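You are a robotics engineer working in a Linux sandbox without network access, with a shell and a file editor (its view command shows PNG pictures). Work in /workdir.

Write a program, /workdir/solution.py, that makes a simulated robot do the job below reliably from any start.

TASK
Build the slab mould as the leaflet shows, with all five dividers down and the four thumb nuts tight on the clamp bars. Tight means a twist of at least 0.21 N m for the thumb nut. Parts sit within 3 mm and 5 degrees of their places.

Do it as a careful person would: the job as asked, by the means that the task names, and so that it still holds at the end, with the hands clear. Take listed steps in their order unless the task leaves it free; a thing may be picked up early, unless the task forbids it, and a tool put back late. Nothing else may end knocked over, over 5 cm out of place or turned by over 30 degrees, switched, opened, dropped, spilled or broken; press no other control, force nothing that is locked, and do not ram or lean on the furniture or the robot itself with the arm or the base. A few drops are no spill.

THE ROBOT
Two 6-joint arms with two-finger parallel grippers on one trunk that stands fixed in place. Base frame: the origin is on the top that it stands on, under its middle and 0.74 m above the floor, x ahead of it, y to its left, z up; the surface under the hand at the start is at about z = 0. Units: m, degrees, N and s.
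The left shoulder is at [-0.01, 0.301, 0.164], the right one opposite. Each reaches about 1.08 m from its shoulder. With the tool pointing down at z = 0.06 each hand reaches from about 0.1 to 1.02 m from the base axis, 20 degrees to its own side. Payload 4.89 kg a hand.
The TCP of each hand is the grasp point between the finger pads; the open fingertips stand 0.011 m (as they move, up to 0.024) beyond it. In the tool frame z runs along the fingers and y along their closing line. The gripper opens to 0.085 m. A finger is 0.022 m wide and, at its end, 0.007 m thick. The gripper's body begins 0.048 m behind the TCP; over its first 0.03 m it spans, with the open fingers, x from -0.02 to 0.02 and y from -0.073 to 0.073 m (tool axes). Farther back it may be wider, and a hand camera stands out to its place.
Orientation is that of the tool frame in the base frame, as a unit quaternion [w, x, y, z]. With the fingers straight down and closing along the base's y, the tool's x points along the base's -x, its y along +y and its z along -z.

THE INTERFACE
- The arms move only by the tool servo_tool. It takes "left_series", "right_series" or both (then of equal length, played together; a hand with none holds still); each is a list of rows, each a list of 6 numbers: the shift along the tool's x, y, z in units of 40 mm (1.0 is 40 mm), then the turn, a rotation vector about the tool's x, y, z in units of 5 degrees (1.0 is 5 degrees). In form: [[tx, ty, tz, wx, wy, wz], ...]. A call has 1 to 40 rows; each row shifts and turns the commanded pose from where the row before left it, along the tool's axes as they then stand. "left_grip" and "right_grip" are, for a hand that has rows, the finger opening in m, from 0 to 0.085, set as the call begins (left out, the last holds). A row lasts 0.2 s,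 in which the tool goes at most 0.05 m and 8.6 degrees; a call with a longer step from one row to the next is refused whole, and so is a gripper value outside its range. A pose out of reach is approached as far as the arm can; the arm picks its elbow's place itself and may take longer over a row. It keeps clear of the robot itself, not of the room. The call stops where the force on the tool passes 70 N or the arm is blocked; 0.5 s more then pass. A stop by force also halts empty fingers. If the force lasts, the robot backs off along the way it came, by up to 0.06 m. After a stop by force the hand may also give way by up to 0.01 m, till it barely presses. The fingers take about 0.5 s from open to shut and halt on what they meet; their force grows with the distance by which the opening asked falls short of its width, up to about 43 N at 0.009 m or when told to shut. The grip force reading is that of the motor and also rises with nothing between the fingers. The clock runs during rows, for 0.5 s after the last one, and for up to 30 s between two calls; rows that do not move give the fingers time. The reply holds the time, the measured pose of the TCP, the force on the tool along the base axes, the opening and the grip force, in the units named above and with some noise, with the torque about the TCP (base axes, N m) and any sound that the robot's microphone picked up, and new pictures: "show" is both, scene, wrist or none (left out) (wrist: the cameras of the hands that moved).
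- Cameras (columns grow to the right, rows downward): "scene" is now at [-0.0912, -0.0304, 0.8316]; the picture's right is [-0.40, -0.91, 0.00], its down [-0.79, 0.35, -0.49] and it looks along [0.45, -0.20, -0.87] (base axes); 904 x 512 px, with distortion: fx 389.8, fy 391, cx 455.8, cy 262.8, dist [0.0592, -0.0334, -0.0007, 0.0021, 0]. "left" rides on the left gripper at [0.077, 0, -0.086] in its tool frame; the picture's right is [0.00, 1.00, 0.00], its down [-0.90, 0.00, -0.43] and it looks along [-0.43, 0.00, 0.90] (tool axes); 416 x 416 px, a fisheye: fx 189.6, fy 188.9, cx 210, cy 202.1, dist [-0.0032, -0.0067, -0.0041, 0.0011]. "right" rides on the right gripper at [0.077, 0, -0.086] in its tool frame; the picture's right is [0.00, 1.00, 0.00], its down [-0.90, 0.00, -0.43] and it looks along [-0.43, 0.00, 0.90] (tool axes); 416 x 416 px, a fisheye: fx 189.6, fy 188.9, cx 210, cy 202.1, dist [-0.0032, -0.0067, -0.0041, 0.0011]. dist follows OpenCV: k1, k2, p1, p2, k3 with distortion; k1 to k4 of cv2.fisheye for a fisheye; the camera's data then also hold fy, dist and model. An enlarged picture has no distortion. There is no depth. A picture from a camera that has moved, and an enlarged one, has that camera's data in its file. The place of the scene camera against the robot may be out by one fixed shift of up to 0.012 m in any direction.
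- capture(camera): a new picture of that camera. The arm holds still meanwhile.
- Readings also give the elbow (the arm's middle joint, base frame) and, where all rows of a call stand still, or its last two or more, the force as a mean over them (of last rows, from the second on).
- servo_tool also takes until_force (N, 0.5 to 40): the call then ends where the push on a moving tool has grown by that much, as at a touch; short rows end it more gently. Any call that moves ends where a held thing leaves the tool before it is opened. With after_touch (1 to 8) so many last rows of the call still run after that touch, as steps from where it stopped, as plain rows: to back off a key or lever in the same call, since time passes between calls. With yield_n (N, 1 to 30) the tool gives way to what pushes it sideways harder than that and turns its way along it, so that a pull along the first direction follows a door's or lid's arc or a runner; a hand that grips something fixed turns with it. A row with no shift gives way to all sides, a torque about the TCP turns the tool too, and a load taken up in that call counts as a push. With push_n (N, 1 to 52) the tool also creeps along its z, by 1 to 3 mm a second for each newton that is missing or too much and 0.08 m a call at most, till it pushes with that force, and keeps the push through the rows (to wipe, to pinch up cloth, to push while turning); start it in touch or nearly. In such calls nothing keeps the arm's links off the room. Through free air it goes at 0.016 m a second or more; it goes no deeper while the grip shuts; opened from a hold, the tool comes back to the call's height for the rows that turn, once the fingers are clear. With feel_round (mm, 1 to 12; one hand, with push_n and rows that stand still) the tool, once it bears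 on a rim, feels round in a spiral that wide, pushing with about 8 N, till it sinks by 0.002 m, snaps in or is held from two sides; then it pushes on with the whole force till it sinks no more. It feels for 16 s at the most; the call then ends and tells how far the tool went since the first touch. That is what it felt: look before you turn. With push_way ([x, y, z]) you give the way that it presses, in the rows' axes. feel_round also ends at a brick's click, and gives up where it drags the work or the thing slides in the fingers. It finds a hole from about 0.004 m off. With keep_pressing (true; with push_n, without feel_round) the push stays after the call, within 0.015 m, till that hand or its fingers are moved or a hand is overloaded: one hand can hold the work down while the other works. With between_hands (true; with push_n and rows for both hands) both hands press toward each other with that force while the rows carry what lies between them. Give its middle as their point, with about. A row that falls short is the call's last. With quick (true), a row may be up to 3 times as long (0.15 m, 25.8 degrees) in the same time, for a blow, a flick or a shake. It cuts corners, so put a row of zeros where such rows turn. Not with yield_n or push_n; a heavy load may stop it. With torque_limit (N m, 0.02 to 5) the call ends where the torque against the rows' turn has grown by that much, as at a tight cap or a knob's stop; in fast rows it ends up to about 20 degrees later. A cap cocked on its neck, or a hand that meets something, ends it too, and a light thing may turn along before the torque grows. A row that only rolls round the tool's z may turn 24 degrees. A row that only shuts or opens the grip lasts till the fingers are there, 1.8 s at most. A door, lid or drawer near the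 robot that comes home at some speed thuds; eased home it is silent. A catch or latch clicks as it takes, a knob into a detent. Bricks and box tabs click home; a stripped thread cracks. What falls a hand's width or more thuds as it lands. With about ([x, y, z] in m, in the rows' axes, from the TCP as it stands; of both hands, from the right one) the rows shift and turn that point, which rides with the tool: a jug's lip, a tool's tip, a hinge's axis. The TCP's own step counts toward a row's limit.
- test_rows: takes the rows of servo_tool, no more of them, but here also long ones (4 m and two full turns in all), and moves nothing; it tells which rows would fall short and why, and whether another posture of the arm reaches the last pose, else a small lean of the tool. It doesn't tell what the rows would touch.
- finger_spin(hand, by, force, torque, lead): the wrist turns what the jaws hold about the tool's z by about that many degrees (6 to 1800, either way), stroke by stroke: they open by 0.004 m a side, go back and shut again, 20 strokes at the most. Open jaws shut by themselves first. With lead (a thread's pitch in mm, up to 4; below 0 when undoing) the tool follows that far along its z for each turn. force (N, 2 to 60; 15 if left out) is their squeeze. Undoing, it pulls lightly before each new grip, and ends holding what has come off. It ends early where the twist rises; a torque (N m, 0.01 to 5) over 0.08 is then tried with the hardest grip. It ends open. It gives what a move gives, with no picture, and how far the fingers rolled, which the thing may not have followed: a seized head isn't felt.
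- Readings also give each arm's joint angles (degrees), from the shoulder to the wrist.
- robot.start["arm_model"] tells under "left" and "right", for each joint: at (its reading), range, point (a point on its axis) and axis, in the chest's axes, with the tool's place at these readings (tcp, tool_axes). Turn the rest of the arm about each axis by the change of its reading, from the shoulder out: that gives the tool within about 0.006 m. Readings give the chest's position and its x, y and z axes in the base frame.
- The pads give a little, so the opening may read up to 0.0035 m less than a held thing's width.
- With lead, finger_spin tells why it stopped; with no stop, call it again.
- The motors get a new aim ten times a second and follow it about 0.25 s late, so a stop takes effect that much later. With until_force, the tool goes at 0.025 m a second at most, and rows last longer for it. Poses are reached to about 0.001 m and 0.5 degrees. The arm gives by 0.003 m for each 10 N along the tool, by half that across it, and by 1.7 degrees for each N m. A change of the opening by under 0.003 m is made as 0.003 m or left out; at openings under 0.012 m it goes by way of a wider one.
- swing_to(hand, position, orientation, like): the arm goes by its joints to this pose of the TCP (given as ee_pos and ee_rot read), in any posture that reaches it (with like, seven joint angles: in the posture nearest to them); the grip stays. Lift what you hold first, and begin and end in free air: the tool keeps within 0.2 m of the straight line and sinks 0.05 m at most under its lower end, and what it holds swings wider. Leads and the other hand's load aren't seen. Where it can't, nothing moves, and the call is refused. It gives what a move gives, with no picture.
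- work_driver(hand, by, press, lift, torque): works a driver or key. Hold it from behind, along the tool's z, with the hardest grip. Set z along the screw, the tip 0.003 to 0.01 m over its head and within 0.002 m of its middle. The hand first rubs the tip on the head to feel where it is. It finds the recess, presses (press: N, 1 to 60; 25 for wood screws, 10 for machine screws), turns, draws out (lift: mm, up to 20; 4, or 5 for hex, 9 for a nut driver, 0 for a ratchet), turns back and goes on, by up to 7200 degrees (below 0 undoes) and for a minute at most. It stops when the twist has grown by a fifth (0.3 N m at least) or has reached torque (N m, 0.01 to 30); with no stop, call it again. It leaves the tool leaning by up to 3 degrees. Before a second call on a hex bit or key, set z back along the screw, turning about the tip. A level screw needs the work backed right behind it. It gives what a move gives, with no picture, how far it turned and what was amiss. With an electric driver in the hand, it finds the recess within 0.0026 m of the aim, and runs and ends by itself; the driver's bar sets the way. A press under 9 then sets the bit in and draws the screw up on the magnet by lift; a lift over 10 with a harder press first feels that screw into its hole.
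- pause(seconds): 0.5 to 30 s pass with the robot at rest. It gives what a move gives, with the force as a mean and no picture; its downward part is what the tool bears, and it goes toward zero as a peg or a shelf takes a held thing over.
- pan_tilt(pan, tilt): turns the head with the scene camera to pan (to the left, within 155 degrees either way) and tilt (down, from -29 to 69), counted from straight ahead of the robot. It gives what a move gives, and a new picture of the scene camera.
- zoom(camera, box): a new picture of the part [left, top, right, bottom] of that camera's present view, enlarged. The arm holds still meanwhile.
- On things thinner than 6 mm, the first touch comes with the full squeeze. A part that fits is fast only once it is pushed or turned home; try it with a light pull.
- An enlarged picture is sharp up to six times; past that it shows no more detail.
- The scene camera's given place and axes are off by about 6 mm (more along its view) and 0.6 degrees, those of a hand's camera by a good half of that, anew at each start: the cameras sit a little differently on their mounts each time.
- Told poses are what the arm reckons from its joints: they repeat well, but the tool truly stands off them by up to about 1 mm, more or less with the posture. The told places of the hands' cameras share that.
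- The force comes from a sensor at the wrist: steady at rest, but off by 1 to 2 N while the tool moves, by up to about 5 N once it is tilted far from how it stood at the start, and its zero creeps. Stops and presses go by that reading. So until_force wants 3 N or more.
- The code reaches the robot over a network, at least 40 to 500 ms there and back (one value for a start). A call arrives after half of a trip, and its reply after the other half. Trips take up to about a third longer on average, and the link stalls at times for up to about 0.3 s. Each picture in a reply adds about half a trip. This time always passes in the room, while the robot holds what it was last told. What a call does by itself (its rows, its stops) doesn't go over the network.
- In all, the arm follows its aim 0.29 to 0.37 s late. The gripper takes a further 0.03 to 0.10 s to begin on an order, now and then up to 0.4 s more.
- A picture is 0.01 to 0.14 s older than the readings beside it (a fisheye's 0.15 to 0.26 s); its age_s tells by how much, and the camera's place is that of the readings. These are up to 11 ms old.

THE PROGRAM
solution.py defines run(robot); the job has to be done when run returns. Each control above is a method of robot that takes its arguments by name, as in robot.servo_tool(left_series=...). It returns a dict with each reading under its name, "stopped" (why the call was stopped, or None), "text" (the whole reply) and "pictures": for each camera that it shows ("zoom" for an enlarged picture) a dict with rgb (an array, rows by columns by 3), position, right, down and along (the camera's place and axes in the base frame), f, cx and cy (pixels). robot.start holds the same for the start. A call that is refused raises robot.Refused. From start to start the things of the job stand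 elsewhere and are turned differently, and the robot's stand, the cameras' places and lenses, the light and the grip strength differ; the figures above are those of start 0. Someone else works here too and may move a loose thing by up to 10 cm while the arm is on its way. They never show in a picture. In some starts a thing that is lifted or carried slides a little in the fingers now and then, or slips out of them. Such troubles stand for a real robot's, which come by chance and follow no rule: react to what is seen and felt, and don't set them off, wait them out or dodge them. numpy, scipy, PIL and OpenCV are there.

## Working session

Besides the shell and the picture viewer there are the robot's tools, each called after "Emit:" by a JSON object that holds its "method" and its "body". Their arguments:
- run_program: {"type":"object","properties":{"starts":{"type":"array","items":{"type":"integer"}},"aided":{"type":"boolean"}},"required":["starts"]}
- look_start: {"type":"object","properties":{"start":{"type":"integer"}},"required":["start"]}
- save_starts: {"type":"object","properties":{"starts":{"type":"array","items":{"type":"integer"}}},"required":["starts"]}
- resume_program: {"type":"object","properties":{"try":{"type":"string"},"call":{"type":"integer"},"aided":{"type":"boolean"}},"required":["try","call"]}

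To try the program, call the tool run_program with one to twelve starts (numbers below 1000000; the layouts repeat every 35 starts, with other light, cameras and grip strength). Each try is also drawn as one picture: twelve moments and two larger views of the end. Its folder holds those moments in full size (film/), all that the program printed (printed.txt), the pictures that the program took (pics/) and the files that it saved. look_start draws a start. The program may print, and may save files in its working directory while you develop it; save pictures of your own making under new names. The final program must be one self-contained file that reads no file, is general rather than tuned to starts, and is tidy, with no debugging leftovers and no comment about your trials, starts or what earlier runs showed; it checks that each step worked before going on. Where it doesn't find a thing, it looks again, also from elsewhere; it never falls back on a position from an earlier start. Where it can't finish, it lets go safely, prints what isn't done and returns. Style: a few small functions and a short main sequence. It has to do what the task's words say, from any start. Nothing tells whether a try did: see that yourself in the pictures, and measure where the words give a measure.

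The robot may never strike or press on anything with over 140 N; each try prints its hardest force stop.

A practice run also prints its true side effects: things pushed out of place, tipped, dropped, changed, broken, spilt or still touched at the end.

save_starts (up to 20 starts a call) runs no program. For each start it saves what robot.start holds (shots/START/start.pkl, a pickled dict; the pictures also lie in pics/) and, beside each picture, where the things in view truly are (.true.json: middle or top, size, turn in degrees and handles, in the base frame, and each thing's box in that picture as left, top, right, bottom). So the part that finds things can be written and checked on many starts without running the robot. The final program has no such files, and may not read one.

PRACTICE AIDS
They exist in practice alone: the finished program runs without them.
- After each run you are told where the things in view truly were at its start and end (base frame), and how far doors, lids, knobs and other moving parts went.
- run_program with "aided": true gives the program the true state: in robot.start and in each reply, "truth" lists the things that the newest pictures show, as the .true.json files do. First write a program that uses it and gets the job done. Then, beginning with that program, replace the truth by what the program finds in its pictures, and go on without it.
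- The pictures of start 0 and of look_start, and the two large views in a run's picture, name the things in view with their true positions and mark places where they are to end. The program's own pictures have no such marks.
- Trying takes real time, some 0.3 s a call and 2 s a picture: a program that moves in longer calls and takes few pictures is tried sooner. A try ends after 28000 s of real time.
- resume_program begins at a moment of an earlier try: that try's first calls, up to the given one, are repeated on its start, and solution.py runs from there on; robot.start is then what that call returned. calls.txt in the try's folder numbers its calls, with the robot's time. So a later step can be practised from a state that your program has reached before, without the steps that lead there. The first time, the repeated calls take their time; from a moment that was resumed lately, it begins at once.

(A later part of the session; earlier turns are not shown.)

```bash
cd /workdir; cat src/27_fallen.py src/35_bench.py src/45_look.py
```

```text
# ---------------------------------------------------------------- finding a part that lies anyhow

ANY_WAY = dict(x=.004, y=.004, z=.004, yaw=3, pitch=3, roll=8)


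class Sketch:
    """The straight edges in a picture, as a camera at its place that looks straight down would show them."""
    FOCAL, HALF, TURNS = 220, 340, 18

    def __init__(self, view, tint):
        self.eye = view.camera[:3, 3]
        plan, tinted = (view.from_above(image, pose(*self.eye[:2]), self.eye[2] / self.FOCAL, self.HALF)
                        for image in (view.image, view.tints[tint]))
        unseen, tinted = (cv2.dilate(np.uint8(mask), np.ones((7, 7))) > 0 for mask in (np.isnan(tinted), tinted > .6))
        detector = cv2.createLineSegmentDetector(quant=1.)
        found = [detector.detect(np.uint8(np.nan_to_num(plan[..., k]).clip(0, 255)))[0] for k in (0, 2)]
        blank, self.lines = np.ones((self.TURNS, *unseen.shape), np.uint8), []
        for a, b in (line.reshape(2, 2) for lines in found if lines is not None for line in lines):
            u, v = np.linspace(a, b, 9).astype(int).clip(0, 2 * self.HALF).T
            for k in (-1, 0, 1):
                cv2.line(blank[(self.turn(b - a) + k) % self.TURNS], np.int32(a * 8), np.int32(b * 8), 0, shift=3)
            if norm(b - a) > 25 and (tinted & ~unseen)[v, u].mean() > .6:
                self.lines.append(np.c_[(np.array([a, b]) - self.HALF) / self.FOCAL, [-1, -1]])
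        self.nearness = np.array([np.exp(-(cv2.distanceTransform(b, cv2.DIST_L2, 3).clip(0, 9) / 1.8) ** 2) for b in blank])
        self.nearness[:, np.pad(unseen[1:-1, 1:-1], 1, constant_values=True)] = .4

    def turn(self, way):
        return np.round(np.arctan2(way[..., 1], way[..., 0]) / np.pi * self.TURNS).astype(int) % self.TURNS

    def support(self, starts, ends, count=8):
        """How well lines in space lie on edges of the picture."""
        a, b = ((p - self.eye)[..., :2] / (self.eye - p)[..., 2:] * self.FOCAL + self.HALF + .5 for p in (starts, ends))
        turn = self.turn(b - a)
        points = ((a + (b - a) * (i + .5) / count).astype(int).clip(0, 2 * self.HALF) for i in range(count))
        return sum(self.nearness[turn, p[..., 1], p[..., 0]] for p in points) / count


def rods(sketches):
    """Straight edges in space that all pictures bear out, as (start, end), the best first."""
    found = []
    for sketch in sketches:
        for rays in sketch.lines:
            heights = np.mgrid[0:.11:.003, 0:.11:.003].reshape(2, -1)
            a, b = sketch.eye + rays[:, None] * (sketch.eye[2] - heights)[..., None]
            length = norm(b - a, axis=1)
            score = np.mean([other.support(a, b) for other in sketches], 0) - .4 * abs(b - a)[:, 2] / length
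            for _ in range(2):
                i = score.argmax()
                found.append((score[i] + length[i], a[i], b[i]))
                score[abs((a + b)[:, 2] - (a + b)[i, 2]) < .024] = 0
    return [rod for _, *rod in sorted(found, key=lambda f: -f[0])]


def box_edges(kind):
    """The twelve edges of a part's box: their ends, and the outward normals of the two faces that meet there."""
    axes = [np.roll(np.eye(3), -k, 0) * [[1], [a], [b]] for k in range(3) for a in (-1, 1) for b in (-1, 1)]
    along, one, other = np.swapaxes(axes, 0, 1)
    return np.stack([(one + other + s * along + [0, 0, 1]) * kind.size / 2 for s in (-1, 1)], 1), np.stack([one, other], 1)


def outline_support(sketches, kind, poses):
    """For each pose, how well the edges of the part's box that face the cameras lie on edges of the pictures."""
    ends, normals = box_edges(kind)
    a, b = (ends[:, k] @ np.swapaxes(poses[:, :3, :3], 1, 2) + poses[:, None, :3, 3] for k in (0, 1))
    total = weights = 0
    for sketch in sketches:
        eye = (sketch.eye - poses[:, None, :3, 3]) @ poses[:, :3, :3] - ends[:, 0]
        weight = ((eye[:, :, None] * normals).sum(-1).max(-1) > 0) * np.minimum(np.repeat(kind.size, 4), .05)
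        total, weights = total + (weight * sketch.support(a, b)).sum(1), weights + weight.sum(1)
    return total / weights


def along_rod(sketches, kind, a, b):
    """The best pose of a part that has one of its long edges on a rod."""
    (x, y, z), spare = b - a, max(kind.length - norm(b - a), 0) / 2 + .006
    rod = pose(*(a + b) / 2, np.degrees(np.arctan2(y, x)), -np.degrees(np.arctan2(z, np.hypot(x, y))))
    rolls = np.array([rod @ pose(roll=roll) @ pose(y=s * kind.width / 2) for roll in range(0, 360, 9) for s in (-1, 1)])
    rolls = rolls[[apply(T, box_edges(kind)[0][:4].mean(1))[:, 2].min() > -.008 for T in rolls]]
    poses = (rolls[:, None] @ np.array([pose(x) for x in np.arange(-spare, spare, .004)])).reshape(-1, 4, 4)
    score = outline_support(sketches, kind, poses)
    return score.max(), poses[score.argmax()]


def right_way_up(views, kind, T):
    """Of a box's two poses, the one with a divider's slots where the pictures show them, else with its top up."""
    def merit(S):
        slots = apply(S, np.reshape(SLOTS.get(kind, ()), (-1, 1, 3)) + np.outer([-1, 0, 1], [.006, 0, 0]))
        marks = [norm(np.diff(cv2.remap(view.image, np.float32([view.project(slot)]), None, cv2.INTER_LINEAR)[0], axis=0), axis=1).min()
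                 for view in views for slot in slots if view.sees(slot).all()]
        return np.minimum(marks, 40).sum() / (len(marks) + 1) + 3 * S[2, 2]
    return max(T, T @ pose(z=kind.height, pitch=180), key=merit)


def sunk(points, boxes):
    """The share of the points that lie well inside the boxes or under the table."""
    cores = [(T, np.maximum(half - .004, .004)) for T, half in boxes]
    return np.mean((box_overlap(np.c_[points, np.zeros(len(points))][:, None], cores) > 0) | (points[:, 2] < -.004))


def distinct(items, points, apart, count):
    """The first few items whose points do not all lie near those of an earlier one."""
    kept = []
    for item in items:
        own = points(item)
        if len(kept) < count and all(norm(own[:, None] - other, axis=2).min(1).max() > apart for other in kept):
            kept.append(own)
            yield item


def find_lying(views, kind, boxes):
    """Poses, as (trust, pose), of a board, bar or divider that may lie in any way and is none of the boxes."""
    name, ends, inside = "white" if kind is LONG else kind.tint, box_edges(kind)[0], part_balls(kind)[:, :3]
    sketches = [Sketch(view, name) for view in views]
    known = [(T, half + .002) for T, half in boxes if half[1] < .1]
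    new = [rod for rod in distinct(rods(sketches), np.array, .006, 300)
           if box_overlap(np.c_[rod, [0, 0]][:, None], known).min() < 0]
    guesses = sorted((along_rod(sketches, kind, *rod) for rod in new[:90]), key=lambda guess: -guess[0])
    guesses = [T for _, T in guesses if sunk(apply(T, inside), boxes) < .2]
    edges = np.concatenate([strokes(pair / MM, closed=False) for pair in ends])
    for T in distinct(guesses, lambda T: apply(T, ends[:4].reshape(-1, 3)), .004, 24):
        for reaches in ((5, 3, 2), (3, 2, 2)):
            T, share = fit(views, edges, T, ANY_WAY, boxes + [kind.box(T)], reaches=reaches)
        tint = np.concatenate([view.sample(view.tints[name], apply(T, inside)) for view in views])
        if sunk(apply(T, inside), boxes) < .1:
            tinted = sum(tint > .4) / (sum(np.isfinite(tint)) + 1)
            yield share * (outline_support(sketches, kind, T[None])[0] * tinted) ** .5, right_way_up(views, kind, T)


def roundness(view, points):
    """How clearly the picture shows, at each point, a dark lump of a nut's size with a sharp rim."""
    samples = points[:, None, None] + np.arange(.007, .02, .003)[:, None, None] * ring(0, 0, 0, 1000, 24)[:, 2]
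    dark = view.sample(view.tints["dark"], samples.reshape(-1, 3)).reshape(samples.shape[:3])
    outward, sideways = dark[:, :-2] - dark[:, 2:], abs(np.roll(dark, 1, 2) - np.roll(dark, -1, 2))[:, 1:-1]
    steps = np.nan_to_num(np.clip((outward - sideways) / (abs(outward) + .15), 0, 1) * (dark[:, :-2] > .8)).max(1)
    return np.sort(steps)[:, :18].mean(1)


def dark_lumps(views, boxes):
    """Places in space, as (trust, pose), at which all pictures show something like a nut."""
    for first in views:
        eye = first.camera[:3, 3]
        for _, T in match_discs(first, pose(*eye[:2], .02), 20):
            near = T[:3, 3] + np.array(list(itertools.product((0, -.003, .003), (0, -.003, .003), (0,))))
            points = (eye + np.multiply.outer(eye[2] - np.arange(.009, .105, .004), near - eye) / (eye[2] - .02)).reshape(-1, 3)
            seen = [np.repeat(view.sees(points[::9], boxes), 9) for view in views]
            trust = sum(shown * roundness(view, points) for view, shown in zip(views, seen)) / (sum(seen) + 1)
            yield trust.max(), pose(*points[trust.argmax()])


def nut_poses(views, zooms, point, boxes):
    """Poses, as (trust, pose), of a nut near a point that may lie in any way."""
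    edges = np.concatenate([ring(0, 0, z, r, round(2 * r)) for z, r in ((16.8, 14.5), (5.2, 14.6), (0, 7.7), (0, 4.5), (17, 4.5))])

    def solid(T):
        return [(T @ pose(z=z, yaw=yaw), np.array([r, .27 * r, half]))
                for yaw in range(0, 180, 30) for z, r, half in ((KNOB, .014, .006), (.003, .0076, .003))]
    for yaw, pitch in [(0, 0), (0, 180)] + [(yaw, 90) for yaw in range(0, 360, 30)]:
        T = pose(*point, yaw, pitch) @ pose(z=-.01)
        turns = dict(pitch=1, roll=10 if pitch == 90 else 1)
        for pictures, reaches in ((views, (5, 3, 2)), (zooms, (10, 6, 4)), (zooms, (4, 3, 3))):
            T, share = fit(pictures, edges, T, dict(x=.004, y=.004, z=.004, **turns), boxes + solid(T), reaches=reaches)
        yield share * (1.1 if pitch == 180 else 1), T    # a nut on its head also shows the edges of an upright one


def resting(kind, T):
    """The kind and the pose by which a part that lies anyhow is best described."""
    if kind is NUT:
        yaw, tilt = np.degrees(np.arctan2(T[1, 2], T[0, 2])), tilt_of(T)
        T = pose(*T[:3, 3], yaw, tilt)
        for fallen in [NUT_ON_SIDE, NUT_ON_HEAD][:round(tilt / 90)]:
            kind, T = fallen, T @ inv(fallen.step)
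    elif T[2, 2] < abs(T[2, 1]):
        kind, T = LYING[kind], T @ pose(yaw=180 * (T[2, 1] > 0)) @ inv(LYING[kind].step)
    return kind, T


# ---------------------------------------------------------------- what is known of the table

VOXEL, GRID_CORNER, GRID_SHAPE = .01, np.array([-.1, -1.1, .005]), (90, 200, 30)


def clutter_distance(views, boxes):
    """For each voxel over the table, how far it is from coloured things other than the boxes."""
    index = np.indices(GRID_SHAPE[:2] + (14,)).reshape(3, -1).T
    for view in views:
        index = index[view.sample(view.tints["coloured"], GRID_CORNER + index * VOXEL) != 0]
    points, votes = GRID_CORNER + index * VOXEL, 0
    for view in views:
        eye = view.camera[:3, 3]
        known = hidden(eye, 2 * points - eye, [(T, half + .012) for T, half in boxes])
        votes = votes + (view.sample(view.tints["coloured"], points) == 1) * ~known
    free = np.ones(GRID_SHAPE, bool)
    free[tuple(index[votes >= 3].T)] = free[-1, -1, 0] = False
    return distance_transform_edt(free) * VOXEL


class Bench:
    """The arms, the base, the parts, the walls and whatever else is in the way."""

    def __init__(self, robot):
        self.readings = dict(robot.start)
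        left, right = self.arms = [Arm(robot, side, self.readings) for side in ("left", "right")]
        left.other, right.other = right, left
        self.base, self.parts, self.room, self.clutter = None, [], [], np.ones(GRID_SHAPE)
        self.lost = []       # parts that have fallen, at their last known poses
        self.found = None    # the one of them that has just been seen, while room is made round it
        self.rack = {}       # for each divider, the piece of the rack that it stood in
        self.bumps = []      # boxes for unseen things that a hand has met
        self.mistakes = []   # places where a closer look showed no part
        self.setbacks = 0    # how many steps in a row have gone wrong
        self.rounds, self.ready = itertools.count(), False

    def loose(self, kind=None):
        return [part for part in self.parts if part.seat is None and kind in (None, part.kind)]

    def built(self, kind=None):
        return [part for part in self.parts if part.seat is not None and kind in (None, part.kind)]

    def open_slots(self, kind):
        return [slot for slot in range(kind.count) if slot not in [part.slot for part in self.built(kind)]]

    def move_base(self, T):
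        self.base.pose = T
        for part in self.built():
            part.pose = T @ part.seat

    def put(self, part, T):
        part.pose = T
        if part.kind.foot and T[2, 3] > .003:
            self.rack[part] = T @ pose(z=.012 - part.kind.foot), np.array([.05, .0165, .012])

    def lose(self, part):
        """Note that it is no longer known how a part lies."""
        part.slot = part.seat = None
        if part in self.parts:
            self.parts.remove(part)
            self.lost.append(part)

    def surroundings(self, *but):
        """Boxes of everything but the mould, held parts and the parts named."""
        but = [*but, *(arm.held for arm in self.arms)]
        return [part.box for part in self.loose() + [self.found] if part and part not in but] + self.room + [*self.rack.values()]

    def boxes(self, *but):
        if not self.base:
            return []
        studs = [(self.base.pose @ pose(x, y, STUD_TOP / 2), np.array([.004, .004, STUD_TOP / 2])) for x, y, _ in STUDS]
        return self.surroundings(*but) + studs + [part.box for part in [self.base] + self.built() if part not in but]

    def overlap(self, balls, boxes):
        """How deep balls cut into the boxes or into the clutter, for each pose."""
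        index = np.clip(np.round((balls[..., :3] - GRID_CORNER) / VOXEL).astype(int), 0, np.array(GRID_SHAPE) - 1)
        clutter = balls[..., 3] + VOXEL - self.clutter[tuple(np.moveaxis(index, -1, 0))]
        return np.maximum(box_overlap(balls, boxes + self.bumps) + MM, clutter.max(-1))

    def vacant(self, kind, T, *but):
        """Whether a part could stand there, with all else where it is."""
        return box_overlap(carried([T], part_balls(kind) * [1, 1, 1, 0]), [
            (S, half + .004) for S, half in self.room + [p.box for p in [self.base] + self.parts if p not in but]])[0] < 0

    def take_stock(self, views):
        """Find all loose parts anew."""
        self.parts = self.built() + [arm.held for arm in self.arms if arm.held]
        self.bumps, self.rack = [], {part: box for part, box in self.rack.items() if part in self.parts}
        for kind in (SIDE, LONG, CROSS, BAR, END, NUT):
            found = [(sum(gap(T, wrong)[0] < .02 for wrong in self.mistakes), T)
                     for T in sightings(views, kind, self.boxes() if kind is NUT else self.room)]
            for mistakes, T in sorted(found, key=lambda f: f[0]):
                if mistakes < 2 and sum(part.kind is kind for part in self.parts) < kind.count and self.vacant(kind, T):
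                    self.parts.append(Part(kind, T))
                    self.put(self.parts[-1], T)
        self.clutter = clutter_distance(views, self.boxes())

    def confirm(self, view, part, doubt=.006, least=.8):
        """Measure a loose part where it is thought to be. Returns whether it is there."""
        T, share = locate(view, part.kind, part.pose, self.boxes(part), doubt)
        if share > .8:
            self.put(part, T)
        return share > least

    def track(self, view, part):
        """Find a loose part that may have been moved. Returns whether it was found."""
        found = [T for trust, T in spot(view, part.kind, self.room, part.pose[2, 3])
                 if trust > .6 and gap(T, part.pose)[0] < .16
                 and all(gap(T, other.pose)[0] > .012 for other in self.parts if other is not part)
                 and self.vacant(part.kind, T, *self.loose())]
        if found:
            T = min(found, key=lambda T: gap(T, part.pose)[0])
            turned = part.kind not in (SIDE, END) and gap(T, part.pose)[1] > 90
            self.put(part, T @ pose(yaw=180 * turned))
        return bool(found) and self.confirm(view, part, .002)

    def review(self, view, but=None):
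        """Bring the loose parts that a close picture shows well up to date."""
        for part in self.loose():
            points = apply(part.pose, part.kind.edges[:, 2])
            if part is not but and norm((part.pose - view.told)[:2, 3]) < .18 and view.sees(points, self.boxes(part)).mean() > .7:
                self.confirm(view, part) or self.track(view, part)

    def refresh(self, view, target):
        """Bring a part and its neighbours up to date. Returns whether the part is there."""
        self.review(view, target)
        return self.track(view, target) or target.kind is NUT and self.confirm(view, target)

    def measure_mould(self, view, boxes=(), doubt=0.):
        """Measure where the mould stands, then each board on it. Returns the share of its edges that is borne out."""
        edges = np.concatenate([BASE.edges] + [apply(part.seat, part.kind.edges) for part in self.built()])
        T, share = fit([view], edges, self.base.pose, dict(x=.005, y=.005, z=.0005, yaw=2), self.boxes() + list(boxes),
                       dict(x=doubt, y=doubt, yaw=300 * doubt) if doubt else None)
        if share > .7:
            self.move_base(T)
            for part in self.built(SIDE) + self.built(END) + self.built(LONG):
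                S, good = fit([view], part.kind.edges, part.pose, dict(x=.0005, y=.0005, yaw=.25),
                              self.boxes(part) + list(boxes), reaches=(2, 2))
                if good > .7:
                    part.seat = inv(T) @ S
            self.move_base(raised(T, -T[2, 3]))
        return share

    def track_mould(self, view, boxes=()):
        """Find the mould, which may have been moved. Returns whether it was found."""
        before = self.base.pose
        if self.measure_mould(view, boxes) > .8 or self.measure_mould(view, boxes, .012) > .75:
            return True
        guesses = [T for _, T in spot(view, BASE)] + [
            T @ inv(part.seat) for part in self.built(SIDE) for _, T in spot(view, SIDE, foot=BASE.height)]
        for T in guesses:
            self.move_base(T @ pose(yaw=180 * (gap(T, before)[1] > 90)))
            if gap(T, before)[0] < .2 and self.measure_mould(view, boxes, .004) > .8:
                return True
        self.move_base(before)
        return False


# ---------------------------------------------------------------- looking round

def peek(bench, arm, goals):
    """A picture from the first of the poses that the hand can get to, as a list of one or none."""
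    for goal in goals:
        try:
            go(bench, arm, goal, grip=None if arm.held else .085)
            return [arm.look()]
        except NoWay:
            continue
    return []


def find_base_and_room(bench, views):
    if not bench.base:
        bench.base = next((Part(BASE, T) for T in sightings(views, BASE)), None)
    if bench.base and len(bench.room) < 4:
        bench.room = find_room(views, bench.base.pose)


def look_round(bench):
    """Pictures from high over the whole table, each round from slightly different places."""
    left, right = bench.arms
    shift, views = .15 * (next(bench.rounds) * .38 % 1), []
    for arm in bench.arms:
        views += peek(bench, arm, [pose(*arm.aim[:2, 3], HIGH)])
    for x, y in ((.32, 0), (.46, .15), (.32, .28), (.44, .42)):
        views += peek(bench, left, [pose(x + more, y - shift / 2, HIGH) for more in (0, .08)])
    find_base_and_room(bench, views)
    for x, y in ((.34, -.12), (.46, -.27), (.36, -.42), (.46, -.57), (.36, -.72), (.46, -.82)):
        if y + shift > (bench.base.pose[1, 3] if bench.base else 0) - .42:
            views += peek(bench, right, [pose(x + more, y + shift, HIGH) for more in (0, .08, -.08)])
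            find_base_and_room(bench, views)
    if not bench.base:
        raise Trouble("the base is not to be seen")
    return views


def calibrate(bench, arm):
    """Find how a hand's camera sits on its mount, from pictures of the base taken with the hand turned."""
    radius, bearing, *_ = polar(arm, bench.base.pose)
    views = []
    for twist, z, aside in ((-80, .2, .04), (0, .16, -.04), (80, .22, .02)):
        yaw = bearing + twist - 10 * arm.linkage.sign
        views += peek(bench, arm, [around(arm, np.clip(radius, .32 + more, .8 - more), bearing + swing, z + more, yaw)
                                   @ pose(.04, aside) for swing in (0, 20, -20) for more in (0, .06, .12)])
    if len(views) < 2 or not bench.track_mould(views[-1]):
        raise Trouble("the base is not where it was")
    mount, base = arm.mount, bench.base.pose
    looks = [(view, lambda x, camera=view.camera, edges=BASE.edges[view.sees(apply(base, BASE.edges[:, 2]), bench.boxes())]:
              apply(inv(camera @ pose(*x[:6])) @ base @ pose(x[6], x[7], 0, x[8]), edges)) for view in views]
    x, good = refine(looks, [.004] * 3 + [.4] * 3 + [.005, .005, 2], (12, 8, 5, 3, 2, 2))
    if good.mean() < .85:
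        raise Trouble("the pictures of the base do not agree")
    arm.mount = mount @ pose(*x[:6])
    bench.move_base(base @ pose(x[6], x[7], 0, x[8]))
```

```bash
cd /workdir; cat src/50_job.py
```

```text
# ---------------------------------------------------------------- taking and leaving parts

def inspect(bench, grip):
    """Look closely at a part from above its grip, and from higher up if it is not there."""
    arm, part, hand = grip.arm, grip.part, grip.part.pose @ grip.hand
    go(bench, arm, hand @ pose(z=LOOK), then=[hand], grip=LOOK_OPENING)
    if not (bench.refresh(arm.look(), part)
            or any(bench.refresh(view, part) for view in peek(bench, arm, [hand @ pose(z=z) for z in (.22, .15)]))):
        bench.parts.remove(part)
        bench.mistakes.append(part.pose)
        raise Trouble(f"a {part.kind.name} is not where it was seen")


def straddle(bench, grip):
    """Bring the open fingers down on both sides of a part. Returns the picture from there."""
    arm, hand = grip.arm, grip.part.pose @ grip.hand
    if gap(arm.aim, hand @ pose(z=LOOK))[0] > .01 or gap(arm.aim, hand)[1] > 5:
        go(bench, arm, hand @ pose(z=LOOK), then=[hand])
    travel(arm, [hand @ pose(z=.04)], grip=grip.opening, rest=1)
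    arm.move(hand @ pose(z=-.008 * (grip.part.kind.height < THIN)), until_force=6)
    view = arm.look()
    if (view.hand - hand)[2, 3] > .003:
        bench.bumps += [(view.hand @ pose(0, s * (grip.opening / 2 + .004), -TIP - .005), np.full(3, .005)) for s in (-1, 1)]
        raise Trouble(f"the fingers met something beside a {grip.part.kind.name}")
    return view


def pinch(grip):
    grip.arm.grip(0)
    if not grip.arm.feels(grip.part.kind):
        grip.arm.grip(max(grip.opening, grip.arm.opening + .007))
        raise Trouble(f"the fingers did not close on a {grip.part.kind.name}")
    return grip.arm.look()


def lift(arm):
    """Lift a part from between its neighbours, stopping if it snags."""
    travel(arm, [arm.aim @ pose(z=LOOK)], until_force=12)


def take(bench, grip, errand):
    """Grip a part, lift it clear and do the errand with it."""
    arm, part, before = grip.arm, grip.part, grip.part.pose
    view = straddle(bench, grip)
    if part not in bench.lost and not (bench.confirm(view, part, .003, .45 if part.kind.foot else .65)
                                       and gap(part.pose, before)[0] < .005):
        raise Trouble(f"a {part.kind.name} has moved")
    x, _, z = (inv(view.hand) @ part.pose)[:3, 3]
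    view = pinch(grip)
    arm.held, arm.hold, arm.errand = part, frame(grip.hold[:3, :3], (x, grip.hold[1, 3], z)), errand
    if part.kind is NUT:
        arm.hold = inv(view.hand) @ held_nut(arm, view)[0]
    lift(arm)
    errand()


def let_go(arm, opening):
    """Open the fingers and draw back to where the hand can look."""
    arm.grip(opening)
    arm.held = arm.errand = None
    travel(arm, [arm.aim @ pose(z=.045)])
    travel(arm, [arm.aim @ pose(z=LOOK - .045)], grip=LOOK_OPENING)


def height_over(arm, T):
    return (arm.pose @ arm.hold - T)[2, 3]


def sink(arm, T, force):
    """Lower the held part to a little under the height of a pose. Returns whether it was stopped."""
    stop = arm.move(raised(arm.aim, -height_over(arm, T) - .004), until_force=force)
    arm.look()
    if not arm.feels(arm.held.kind):
        raise Trouble(f"a {arm.held.kind.name} has left the fingers")
    return bool(stop)


# ---------------------------------------------------------------- making room

def touch_down(bench, arm, T):
    """Carry the held part to a place on the table and press it flat there."""
    go(bench, arm, over(T) @ inv(arm.hold), then=[T @ inv(arm.hold)])
    travel(arm, [raised(T, .05) @ inv(arm.hold)])
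    sink(arm, raised(T, -.012), 8)


def set_down(bench, grip, T):
    """Stand the held part on the table."""
    touch_down(bench, grip.arm, T)
    bench.put(grip.part, T)
    if grip.part.kind.foot:    # a divider is steadied between nearly shut fingers till it has stopped rocking
        grip.arm.follow([grip.arm.aim] * 10, grip=grip.part.kind.width + .003)
    let_go(grip.arm, grip.part.kind.width + .014)


def free_spots(bench, grip, keep_out=(), suits=lambda T: True):
    """Places on the table to which a grip can take its part, the roomy and near ones first."""
    part, yaws = grip.part, (yaw_of(grip.part.pose @ grip.hand @ grip.hold), *range(0, 360, 30))
    for room, step in ((.033, .05), (.016, .03)):
        spots = np.array([pose(x, y, 0, yaw) for x in np.arange(.15, .65, step) for y in np.arange(-.9, .39, step) for yaw in yaws])
        spots = spots[bench.overlap(carried(spots, part_balls(part.kind, room)), bench.boxes(part) + list(keep_out)) < 0]
        costs = site_costs(bench, grip.arm, part, spots @ inv(grip.hold))[0] if len(spots) else np.empty(0)
        order = np.argsort(costs + 2 * norm((spots - part.pose)[:, :2, 3], axis=1))
        spots = spots[order[costs[order] < 1]]
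        spots = spots[np.sort(np.unique(spots[:, :2, 3], axis=0, return_index=True)[1])]
        yield from (T for T in itertools.islice(filter(suits, spots[:60]), 12) if carrying_cost(bench, grip, T) < 1.5)


def put_aside(bench, grip):
    """Stand the held part on the table where it can be gripped afresh."""
    def handy(T):
        return any(other.cost < 1.5 for other in easy_grips(bench, Part(grip.part.kind, T), bench.arms))
    grip.arm.hold, grip.part.pose = grip.hold, grip.arm.aim @ pose(z=-LOOK) @ grip.hold
    T = next(free_spots(bench, grip._replace(hand=inv(grip.hold)), suits=handy), None)
    if T is None:
        raise NoWay(f"no room to put a {grip.part.kind.name} down")
    set_down(bench, grip, T)


def move_aside(bench, part, **wishes):
    """Take a loose part to a roomy place. Returns whether there was a way to."""
    def choice(arms):
        return next(((grip, T) for arm in arms for grip in easy_grips(bench, part, [arm])[:3]
                     for T in free_spots(bench, grip, **wishes)), (None, None))
    grip, T = choice(sorted(bench.arms, key=lambda arm: polar(arm, part.pose)[0]))
    if grip:
        inspect(bench, grip)
        grip, T = choice([grip.arm])
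    if grip:
        take(bench, grip, lambda: set_down(bench, grip, T))
    return bool(grip)


def relay(bench, part):
    """Move a part to where one of the arms can take it on to its seat. Returns whether there was a way to."""
    def serves(T):
        before, part.pose = part.pose, T
        cost = best_plan(bench, [part], bench.open_slots(part.kind), bench.arms, upright=True).cost
        part.pose = before
        return cost < TOO_RISKY
    return move_aside(bench, part, suits=serves)


def cramping(bench, bases):
    """For poses of the base: by how much the mould would be too near the robot for the arms to turn and reach."""
    points = carried(bases, np.c_[np.r_[STUDS, STUDS * [1, 0, 1]], np.zeros(8)])[..., :2]
    limits = [((0, 0), .12)] + [(arm.linkage.shoulder[:2] + offset, radius) for arm in bench.arms
                                for offset, radius in (((0, 0), .215), ((.165, -.035 * arm.linkage.sign), .074))]
    return sum(np.maximum(radius - norm(points - centre, axis=-1).min(-1), 0) for centre, radius in limits)


def slides(bench, movable):
    """Less cramped poses to which the mould can slide, the best first, as (way, movable parts that lie in it)."""
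    base = bench.base.pose
    outline = np.c_[BASE.edges[::2, 2] * [1, 1, .5], np.full(len(BASE.edges[::2]), .012)]
    steps = np.array(list(itertools.product(np.arange(-.06, .25, .015), np.arange(-.1, .45, .02), range(-90, 91, 15))))
    goals = np.array([pose(x, y) @ base @ pose(yaw=yaw) for x, y, yaw in steps])
    gains = cramping(bench, base) - cramping(bench, goals)
    feet = np.array([POLE[0]] + [arm.linkage.column[-1] for arm in bench.arms])

    def meets(poses, boxes):
        balls = carried([base, *poses], outline)
        depths = [box_overlap(balls, [box]) for box in boxes] + [bench.overlap(balls, []), ball_overlap(balls, feet)]
        return np.any([depth[1:] > max(0, depth[0] + MM) for depth in depths], 0)
    order = np.argsort(norm(steps * [1, 1, .002], axis=1) - 20 * gains)
    goals = goals[order[gains[order] >= min(.008, cramping(bench, base))]]
    for goal in goals[~meets(goals, bench.surroundings(*movable))]:
        way = between(base, goal, .015, 5)
        if not meets(way, bench.surroundings(*movable)).any():
            yield way, [part for part in movable if meets(way, [part.box]).any()]


def slide(bench, grip, goal):
    """Drag the mould by a side board to a pose."""
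    arm, handle, before = grip.arm, grip.part.seat @ grip.hand, bench.base.pose
    way = [T @ handle for T in between(before, goal)]
    go(bench, arm, before @ handle @ pose(z=LOOK), then=[before @ handle, *way], grip=LOOK_OPENING)
    if not bench.track_mould(arm.look()) or gap(before, bench.base.pose)[0] > .006:
        raise Trouble("the mould is not where it was")
    straddle(bench, grip)
    pinch(grip)
    handle = inv(bench.base.pose) @ arm.aim
    arm.follow([T @ handle for T in between(bench.base.pose, goal, .008, 2)], until_force=35)
    moved = arm.pose @ inv(handle)
    bench.move_base(pose(*moved[:2, 3], 0, yaw_of(moved)))
    let_go(arm, grip.opening)
    bench.track_mould(arm.look())


def make_room(bench, urgent):
    """Slide a mould that stands too near the robot away from it; only if that ends the squeeze, unless it is
    urgent. Returns whether anything was moved."""
    base = bench.base.pose
    if cramping(bench, base) < (.001 if urgent else .008) or not bench.built(SIDE):
        return False
    handles = sorted((grip for part in bench.built(SIDE) for grip in easy_grips(bench, part, bench.arms)[:12]),
                     key=lambda grip: grip.cost)
    near = min(bench.arms, key=lambda arm: polar(arm, base)[0])

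    def can_drag(grip, T):
        bench.move_base(T)
        cost = site_costs(bench, grip.arm, grip.part, [grip.part.pose @ grip.hand])[0][0]
        bench.move_base(base)
        return cost < 1.5 and (grip.arm is near or cramping(bench, T) < cramping(bench, base) + .01)
    for movable in [bench.loose(NUT)] + bool(urgent) * [[part for part in bench.loose() if not part.kind.foot]]:
        for way, blocking in itertools.islice(slides(bench, movable), 30):
            if not urgent and cramping(bench, way[-1]) > .004:
                break
            grip = next((grip for grip in handles if all(can_drag(grip, T) for T in way[::-3])), None)
            if grip and not blocking:
                slide(bench, grip, way[-1])
                return True
            if grip and move_aside(bench, blocking[0], keep_out=[BASE.box(T) for T in way]):
                return True
    return False


# ---------------------------------------------------------------- building parts in

def stripe_end(view, start, end, flanked):
    """The point between start and end at which a divider's upper edge fades, and how sharply it does."""
    points = np.linspace(start, end, 300)
    aside = np.outer([-3.8, -1.3, -1, 0, 1, 1.3, 3.8], view.hand[:3, 1] * MM)
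    colour = cv2.remap(view.image, np.float32(view.project(points[:, None] + aside)), None, cv2.INTER_LINEAR,
                       borderMode=cv2.BORDER_REPLICATE)
    colour = cv2.blur(colour, (1, 7))
    middle = colour[:, 1:6].mean(1)
    contrast = norm(flanked * colour[:, ::6] - middle[:, None], axis=2).min(1)
    drop = np.minimum(contrast[:-8] - contrast[8:], norm(middle[:-8] - middle[8:], axis=1)) / (contrast[:-8] + 40)
    return points[drop.argmax() + 4], drop.max()


def held_divider(arm, view):
    """A held divider's pose: its height from where it passes between the pads, the rest from its near end."""
    kind = arm.held.kind
    T, share = fit([view], kind.edges, view.hand @ arm.hold, dict(y=.0005, yaw=.1), reaches=(2, 2))
    end = np.array([-np.sign(arm.hold[0, 0]) * kind.length / 2, 0, kind.height])
    a, b = apply(inv(view.hand) @ T, [end, end * [0, 0, 1]])
    pad, up = apply(view.hand, a + (b - a) * (-PAD - a[0]) / (b - a)[0]), view.hand[:3, 2]
    found, _ = stripe_end(arm.zoom(view, pad), pad - .015 * up, pad + .004 * up, False)
    if norm(found - pad) > .002:
        T = pose(*found - pad) @ T
    corner, out = apply(T, end - [0, 0, .002]), T[:3, 0] * np.sign(end[0])
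    if view.sees([corner])[0]:
        found, sharpness = stripe_end(arm.zoom(view, corner), corner - .014 * out, corner + .014 * out, True)
        T = pose(*(found - corner) * (sharpness > .2)) @ T
    return T, max(share, .6)


def held_nut(arm, view):
    return fit([view], NUT.edges, view.hand @ arm.hold, dict(x=.005, y=.001), search=dict(x=.008))


def held_solid(arm, view):
    """A held board's or bar's pose; its height and lean are changed only where it has clearly slid."""
    kind, T = arm.held.kind, view.hand @ arm.hold
    at_end = abs(kind.edges[..., 0]).min(1) > kind.length / 2 - .1 * MM
    edges = np.repeat(kind.edges, 1 + 2 * at_end * (kind is END), 0)
    spread = dict(x=.003, y=.0005, yaw=.3)
    best, share = fit([view], edges, T, spread, reaches=(3, 2, 2))
    for free, gain in ((dict(z=.004), .08), (dict(z=.004, pitch=3), .15)):
        if share < 1 - gain:
            S, better = max((fit([view], edges, T @ pose(x * MM, 0, z * MM), {**spread, **free})
                             for x in (0, -4, 4) for z in (0, -5, -10)), key=lambda f: f[1] - 2 * gap(f[0], T)[0])
            if better > share + gain:
                best, share = S, better
    return best, share


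def measure_hold(arm, view):
    kind = arm.held.kind
    T, share = (held_nut if kind is NUT else held_divider if kind.foot else held_solid)(arm, view)
    if share < .6 or kind is NUT and gap(T, view.hand @ arm.hold)[0] > .0015:
        raise Trouble(f"the {kind.name} is not in the fingers as it was")
    arm.held.pose, arm.hold = T, inv(view.hand) @ T


def target(bench, kind, seat):
    """A seat's pose, shifted as the boards that are to guide the part's ends are shifted."""
    T, guides = bench.base.pose @ seat, bench.built({END: SIDE, LONG: END, CROSS: SIDE}.get(kind, BASE))
    if not guides:
        return T
    ends = []
    for end in (seat @ pose(-kind.length / 2), seat @ pose(kind.length / 2)):
        guide = min(guides, key=lambda part: gap(part.seat, end)[0])
        ends.append((inv(T) @ guide.pose @ inv(SEATS[guide.kind][guide.slot]) @ end)[:2, 3])
    return T @ pose(*np.mean(ends, 0), yaw=np.degrees((ends[1] - ends[0])[1] / kind.length))


def nudge(arm, hand, goal):
    """The step, out of those that the motors can make, that brings the held part's ends nearest to their goal."""
    head = pose(*hand[:3, 3], arm.readings["head pan, tilt"][0])
    need = inv(head) @ goal @ inv(hand @ arm.hold) @ head
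    steps = np.r_[need[:3, 3] / MM, 2 * Rotation.from_matrix(need[:3, :3]).as_euler("ZYX", degrees=True)]
    ends = [(s * arm.held.kind.length / 2, 0, 0) for s in (-1, 1)]
    near = [np.zeros(6)] + [np.round(steps) + (x, y, 0, yaw, 0, 0) for x, y, yaw in itertools.product((-1, 0, 1), repeat=3)]
    moves = [head @ pose(*step[:3] * MM, *step[3:] / 2) @ inv(head) for step in near]
    misses = [norm((apply(move @ hand @ arm.hold, ends) - apply(goal, ends)) * [1, 1, .2], axis=1).max() for move in moves]
    return None if misses[0] < max(.6 * MM, min(misses) + .25 * MM) and abs(steps[4:]).max() < 1 else moves[np.argmin(misses[1:]) + 1]


def line_up(bench, arm, seat, height):
    """Look from beside the seat, then bring the held part's underside to a height right over it."""
    above = raised(seat, STUD_TOP + .016 - seat[2, 3])
    beside = min((above @ pose(y=y) for y in (-.04, .04)), key=lambda T: norm(T[:2, 3]))
    travel(arm, [bench.base.pose @ beside @ inv(arm.hold)])
    view = arm.look()
    measure_hold(arm, view)
    if not bench.track_mould(view, [arm.held.box]):
        raise Trouble("the mould is not where it was")
    goal = raised(target(bench, arm.held.kind, seat), height - seat[2, 3])
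    for _ in range(3):
        move = nudge(arm, view.hand, goal)
        if move is None:
            return
        travel(arm, [move @ arm.aim])
        view = arm.look()


def wiggle(arm, radius, drift=0.):
    """Circle the held part while pressing it lightly down, so that it finds its way in. The circle's middle lies
    off by the drift along the part."""
    centre = pose(*(arm.aim @ arm.hold)[:2, 0] * drift) @ arm.aim
    turns = np.linspace(0, 1, 24)
    circle = [pose(radius * np.cos(8 * s), radius * np.sin(8 * s), -.002 * s - .0005) @ centre for s in turns]
    arm.follow(circle + [raised(centre, z) for z in (-.0025, -.003)] + [raised(centre, -.004)] * 4)


def lower_in(bench, arm, seat):
    """Lower the held part into its grooves or over its studs, till it goes no further."""
    kind = arm.held.kind
    grooved = kind not in (SIDE, BAR)
    entry = pose(z=RIM if grooved else STUD_TOP)
    line_up(bench, arm, seat, entry[2, 3] + .005)
    weight, moment = arm.reading("mean force")[2], arm.reading("moment")
    stopped = sink(arm, entry, 6)
    for radius in (.0015, .003, None):
        if not stopped and arm.reading("mean force")[2] < weight + 1.2:
            break
        if not radius:
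            raise Trouble(f"a {kind.name} does not find its way in")
        free_end = (arm.reading("moment") - moment) @ (arm.aim @ arm.hold)[:3, 1]
        wiggle(arm, radius, radius * grooved * np.sign(free_end) * (abs(free_end) > .1))
        stopped = arm.follow([arm.aim] * 2)
    for force, slack in ((7, .0025), (12, .0025), (18, .012)):
        sink(arm, seat, force)
        if height_over(arm, seat) < slack:
            return
        wiggle(arm, .0015)
    raise Trouble(f"a {kind.name} does not go down")


def start_nut(bench, arm, seat):
    """Set the held nut on the tip of its stud."""
    top = pose(z=STUD_TOP)
    line_up(bench, arm, seat, STUD_TOP + .005)
    sink(arm, raised(top, -.005), 4)
    for search in ({}, dict(feel_round=3)):
        arm.follow([arm.aim] * 5, push_n=8, **search)
        if height_over(arm, top) < -.004:
            return
    raise Trouble("a thumb nut does not find its stud")


def spin_tight(arm):
    """Spin the nut between the fingers down. Returns whether it took the full twist."""
    for _ in range(9):
        arm.readings.update(arm.robot.finger_spin(hand=arm.side, by=1800, lead=LEAD, torque=TWIST))
        arm.aim = arm.pose
        if arm.readings["stopped"]:
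            return "rose to the torque" in arm.readings["stopped"]
    return False


def press_home(arm, part):
    """Press on a built part with shut fingers, from a little above it. Returns how much too high it stands."""
    def excess():
        tips = apply(arm.pose, [(x, y, .0013 - TIP) for x in (-.011, .011) for y in (-.007, .007)])
        return tips[:, 2].min() - part.pose[2, 3] - part.kind.height
    travel(arm, [arm.aim @ pose(y=.0035)], grip=0, rest=2)
    for force in (8, 20):
        arm.move(raised(arm.aim, -excess() - .006), until_force=force)
        arm.follow([arm.aim])
        found = excess()
        if found < .002:
            break
    return found


def secure(bench, plan, hand):
    """Tighten a part if it is a nut, then feel whether it is down."""
    arm, part = plan.grip.arm, plan.grip.part
    if gap(arm.aim, hand)[0] > .01:
        go(bench, arm, hand @ pose(z=LOOK), then=[hand], grip=plan.opening)
    if part.kind is NUT:
        travel(arm, [raised(hand, .003)], until_force=8)
    tight = part.kind is not NUT or spin_tight(arm)
    travel(arm, [raised(arm.aim if part.kind is NUT else hand, .035)])
    excess = press_home(arm, part)
    if not (tight and abs(excess) < .0025):
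        if tight or excess < -.0025 or bench.setbacks > 1:
            arm.errand = None
            bench.lose(part)
        raise Trouble(f"a {part.kind.name} does not sit as it should")
    arm.errand = None
    travel(arm, [raised(arm.aim, .01), raised(arm.aim, .01) @ pose(z=LOOK - .03)], grip=LOOK_OPENING)
    bench.track_mould(arm.look())


def build_in(bench, plan):
    """Take the held part to its seat and see that it sits there."""
    arm, part = plan.grip.arm, plan.grip.part
    seat = SEATS[part.kind][plan.slot] @ pose(yaw=plan.turn)
    hands = [bench.base.pose @ seat @ pose(yaw=turn) @ inv(arm.hold) for turn in ((0, -50, -100, -150) if part.kind is NUT else (0,))]
    go(bench, arm, bench.base.pose @ over(seat) @ inv(arm.hold), then=hands)
    arm.errand = lambda: put_aside(bench, plan.grip)
    (start_nut if part.kind is NUT else lower_in)(bench, arm, seat)
    part.slot, part.seat, part.pose = plan.slot, seat, bench.base.pose @ seat
    arm.grip(plan.opening)
    hand = arm.aim
    arm.held, arm.errand = None, lambda: secure(bench, plan, hand)
    arm.errand()
```

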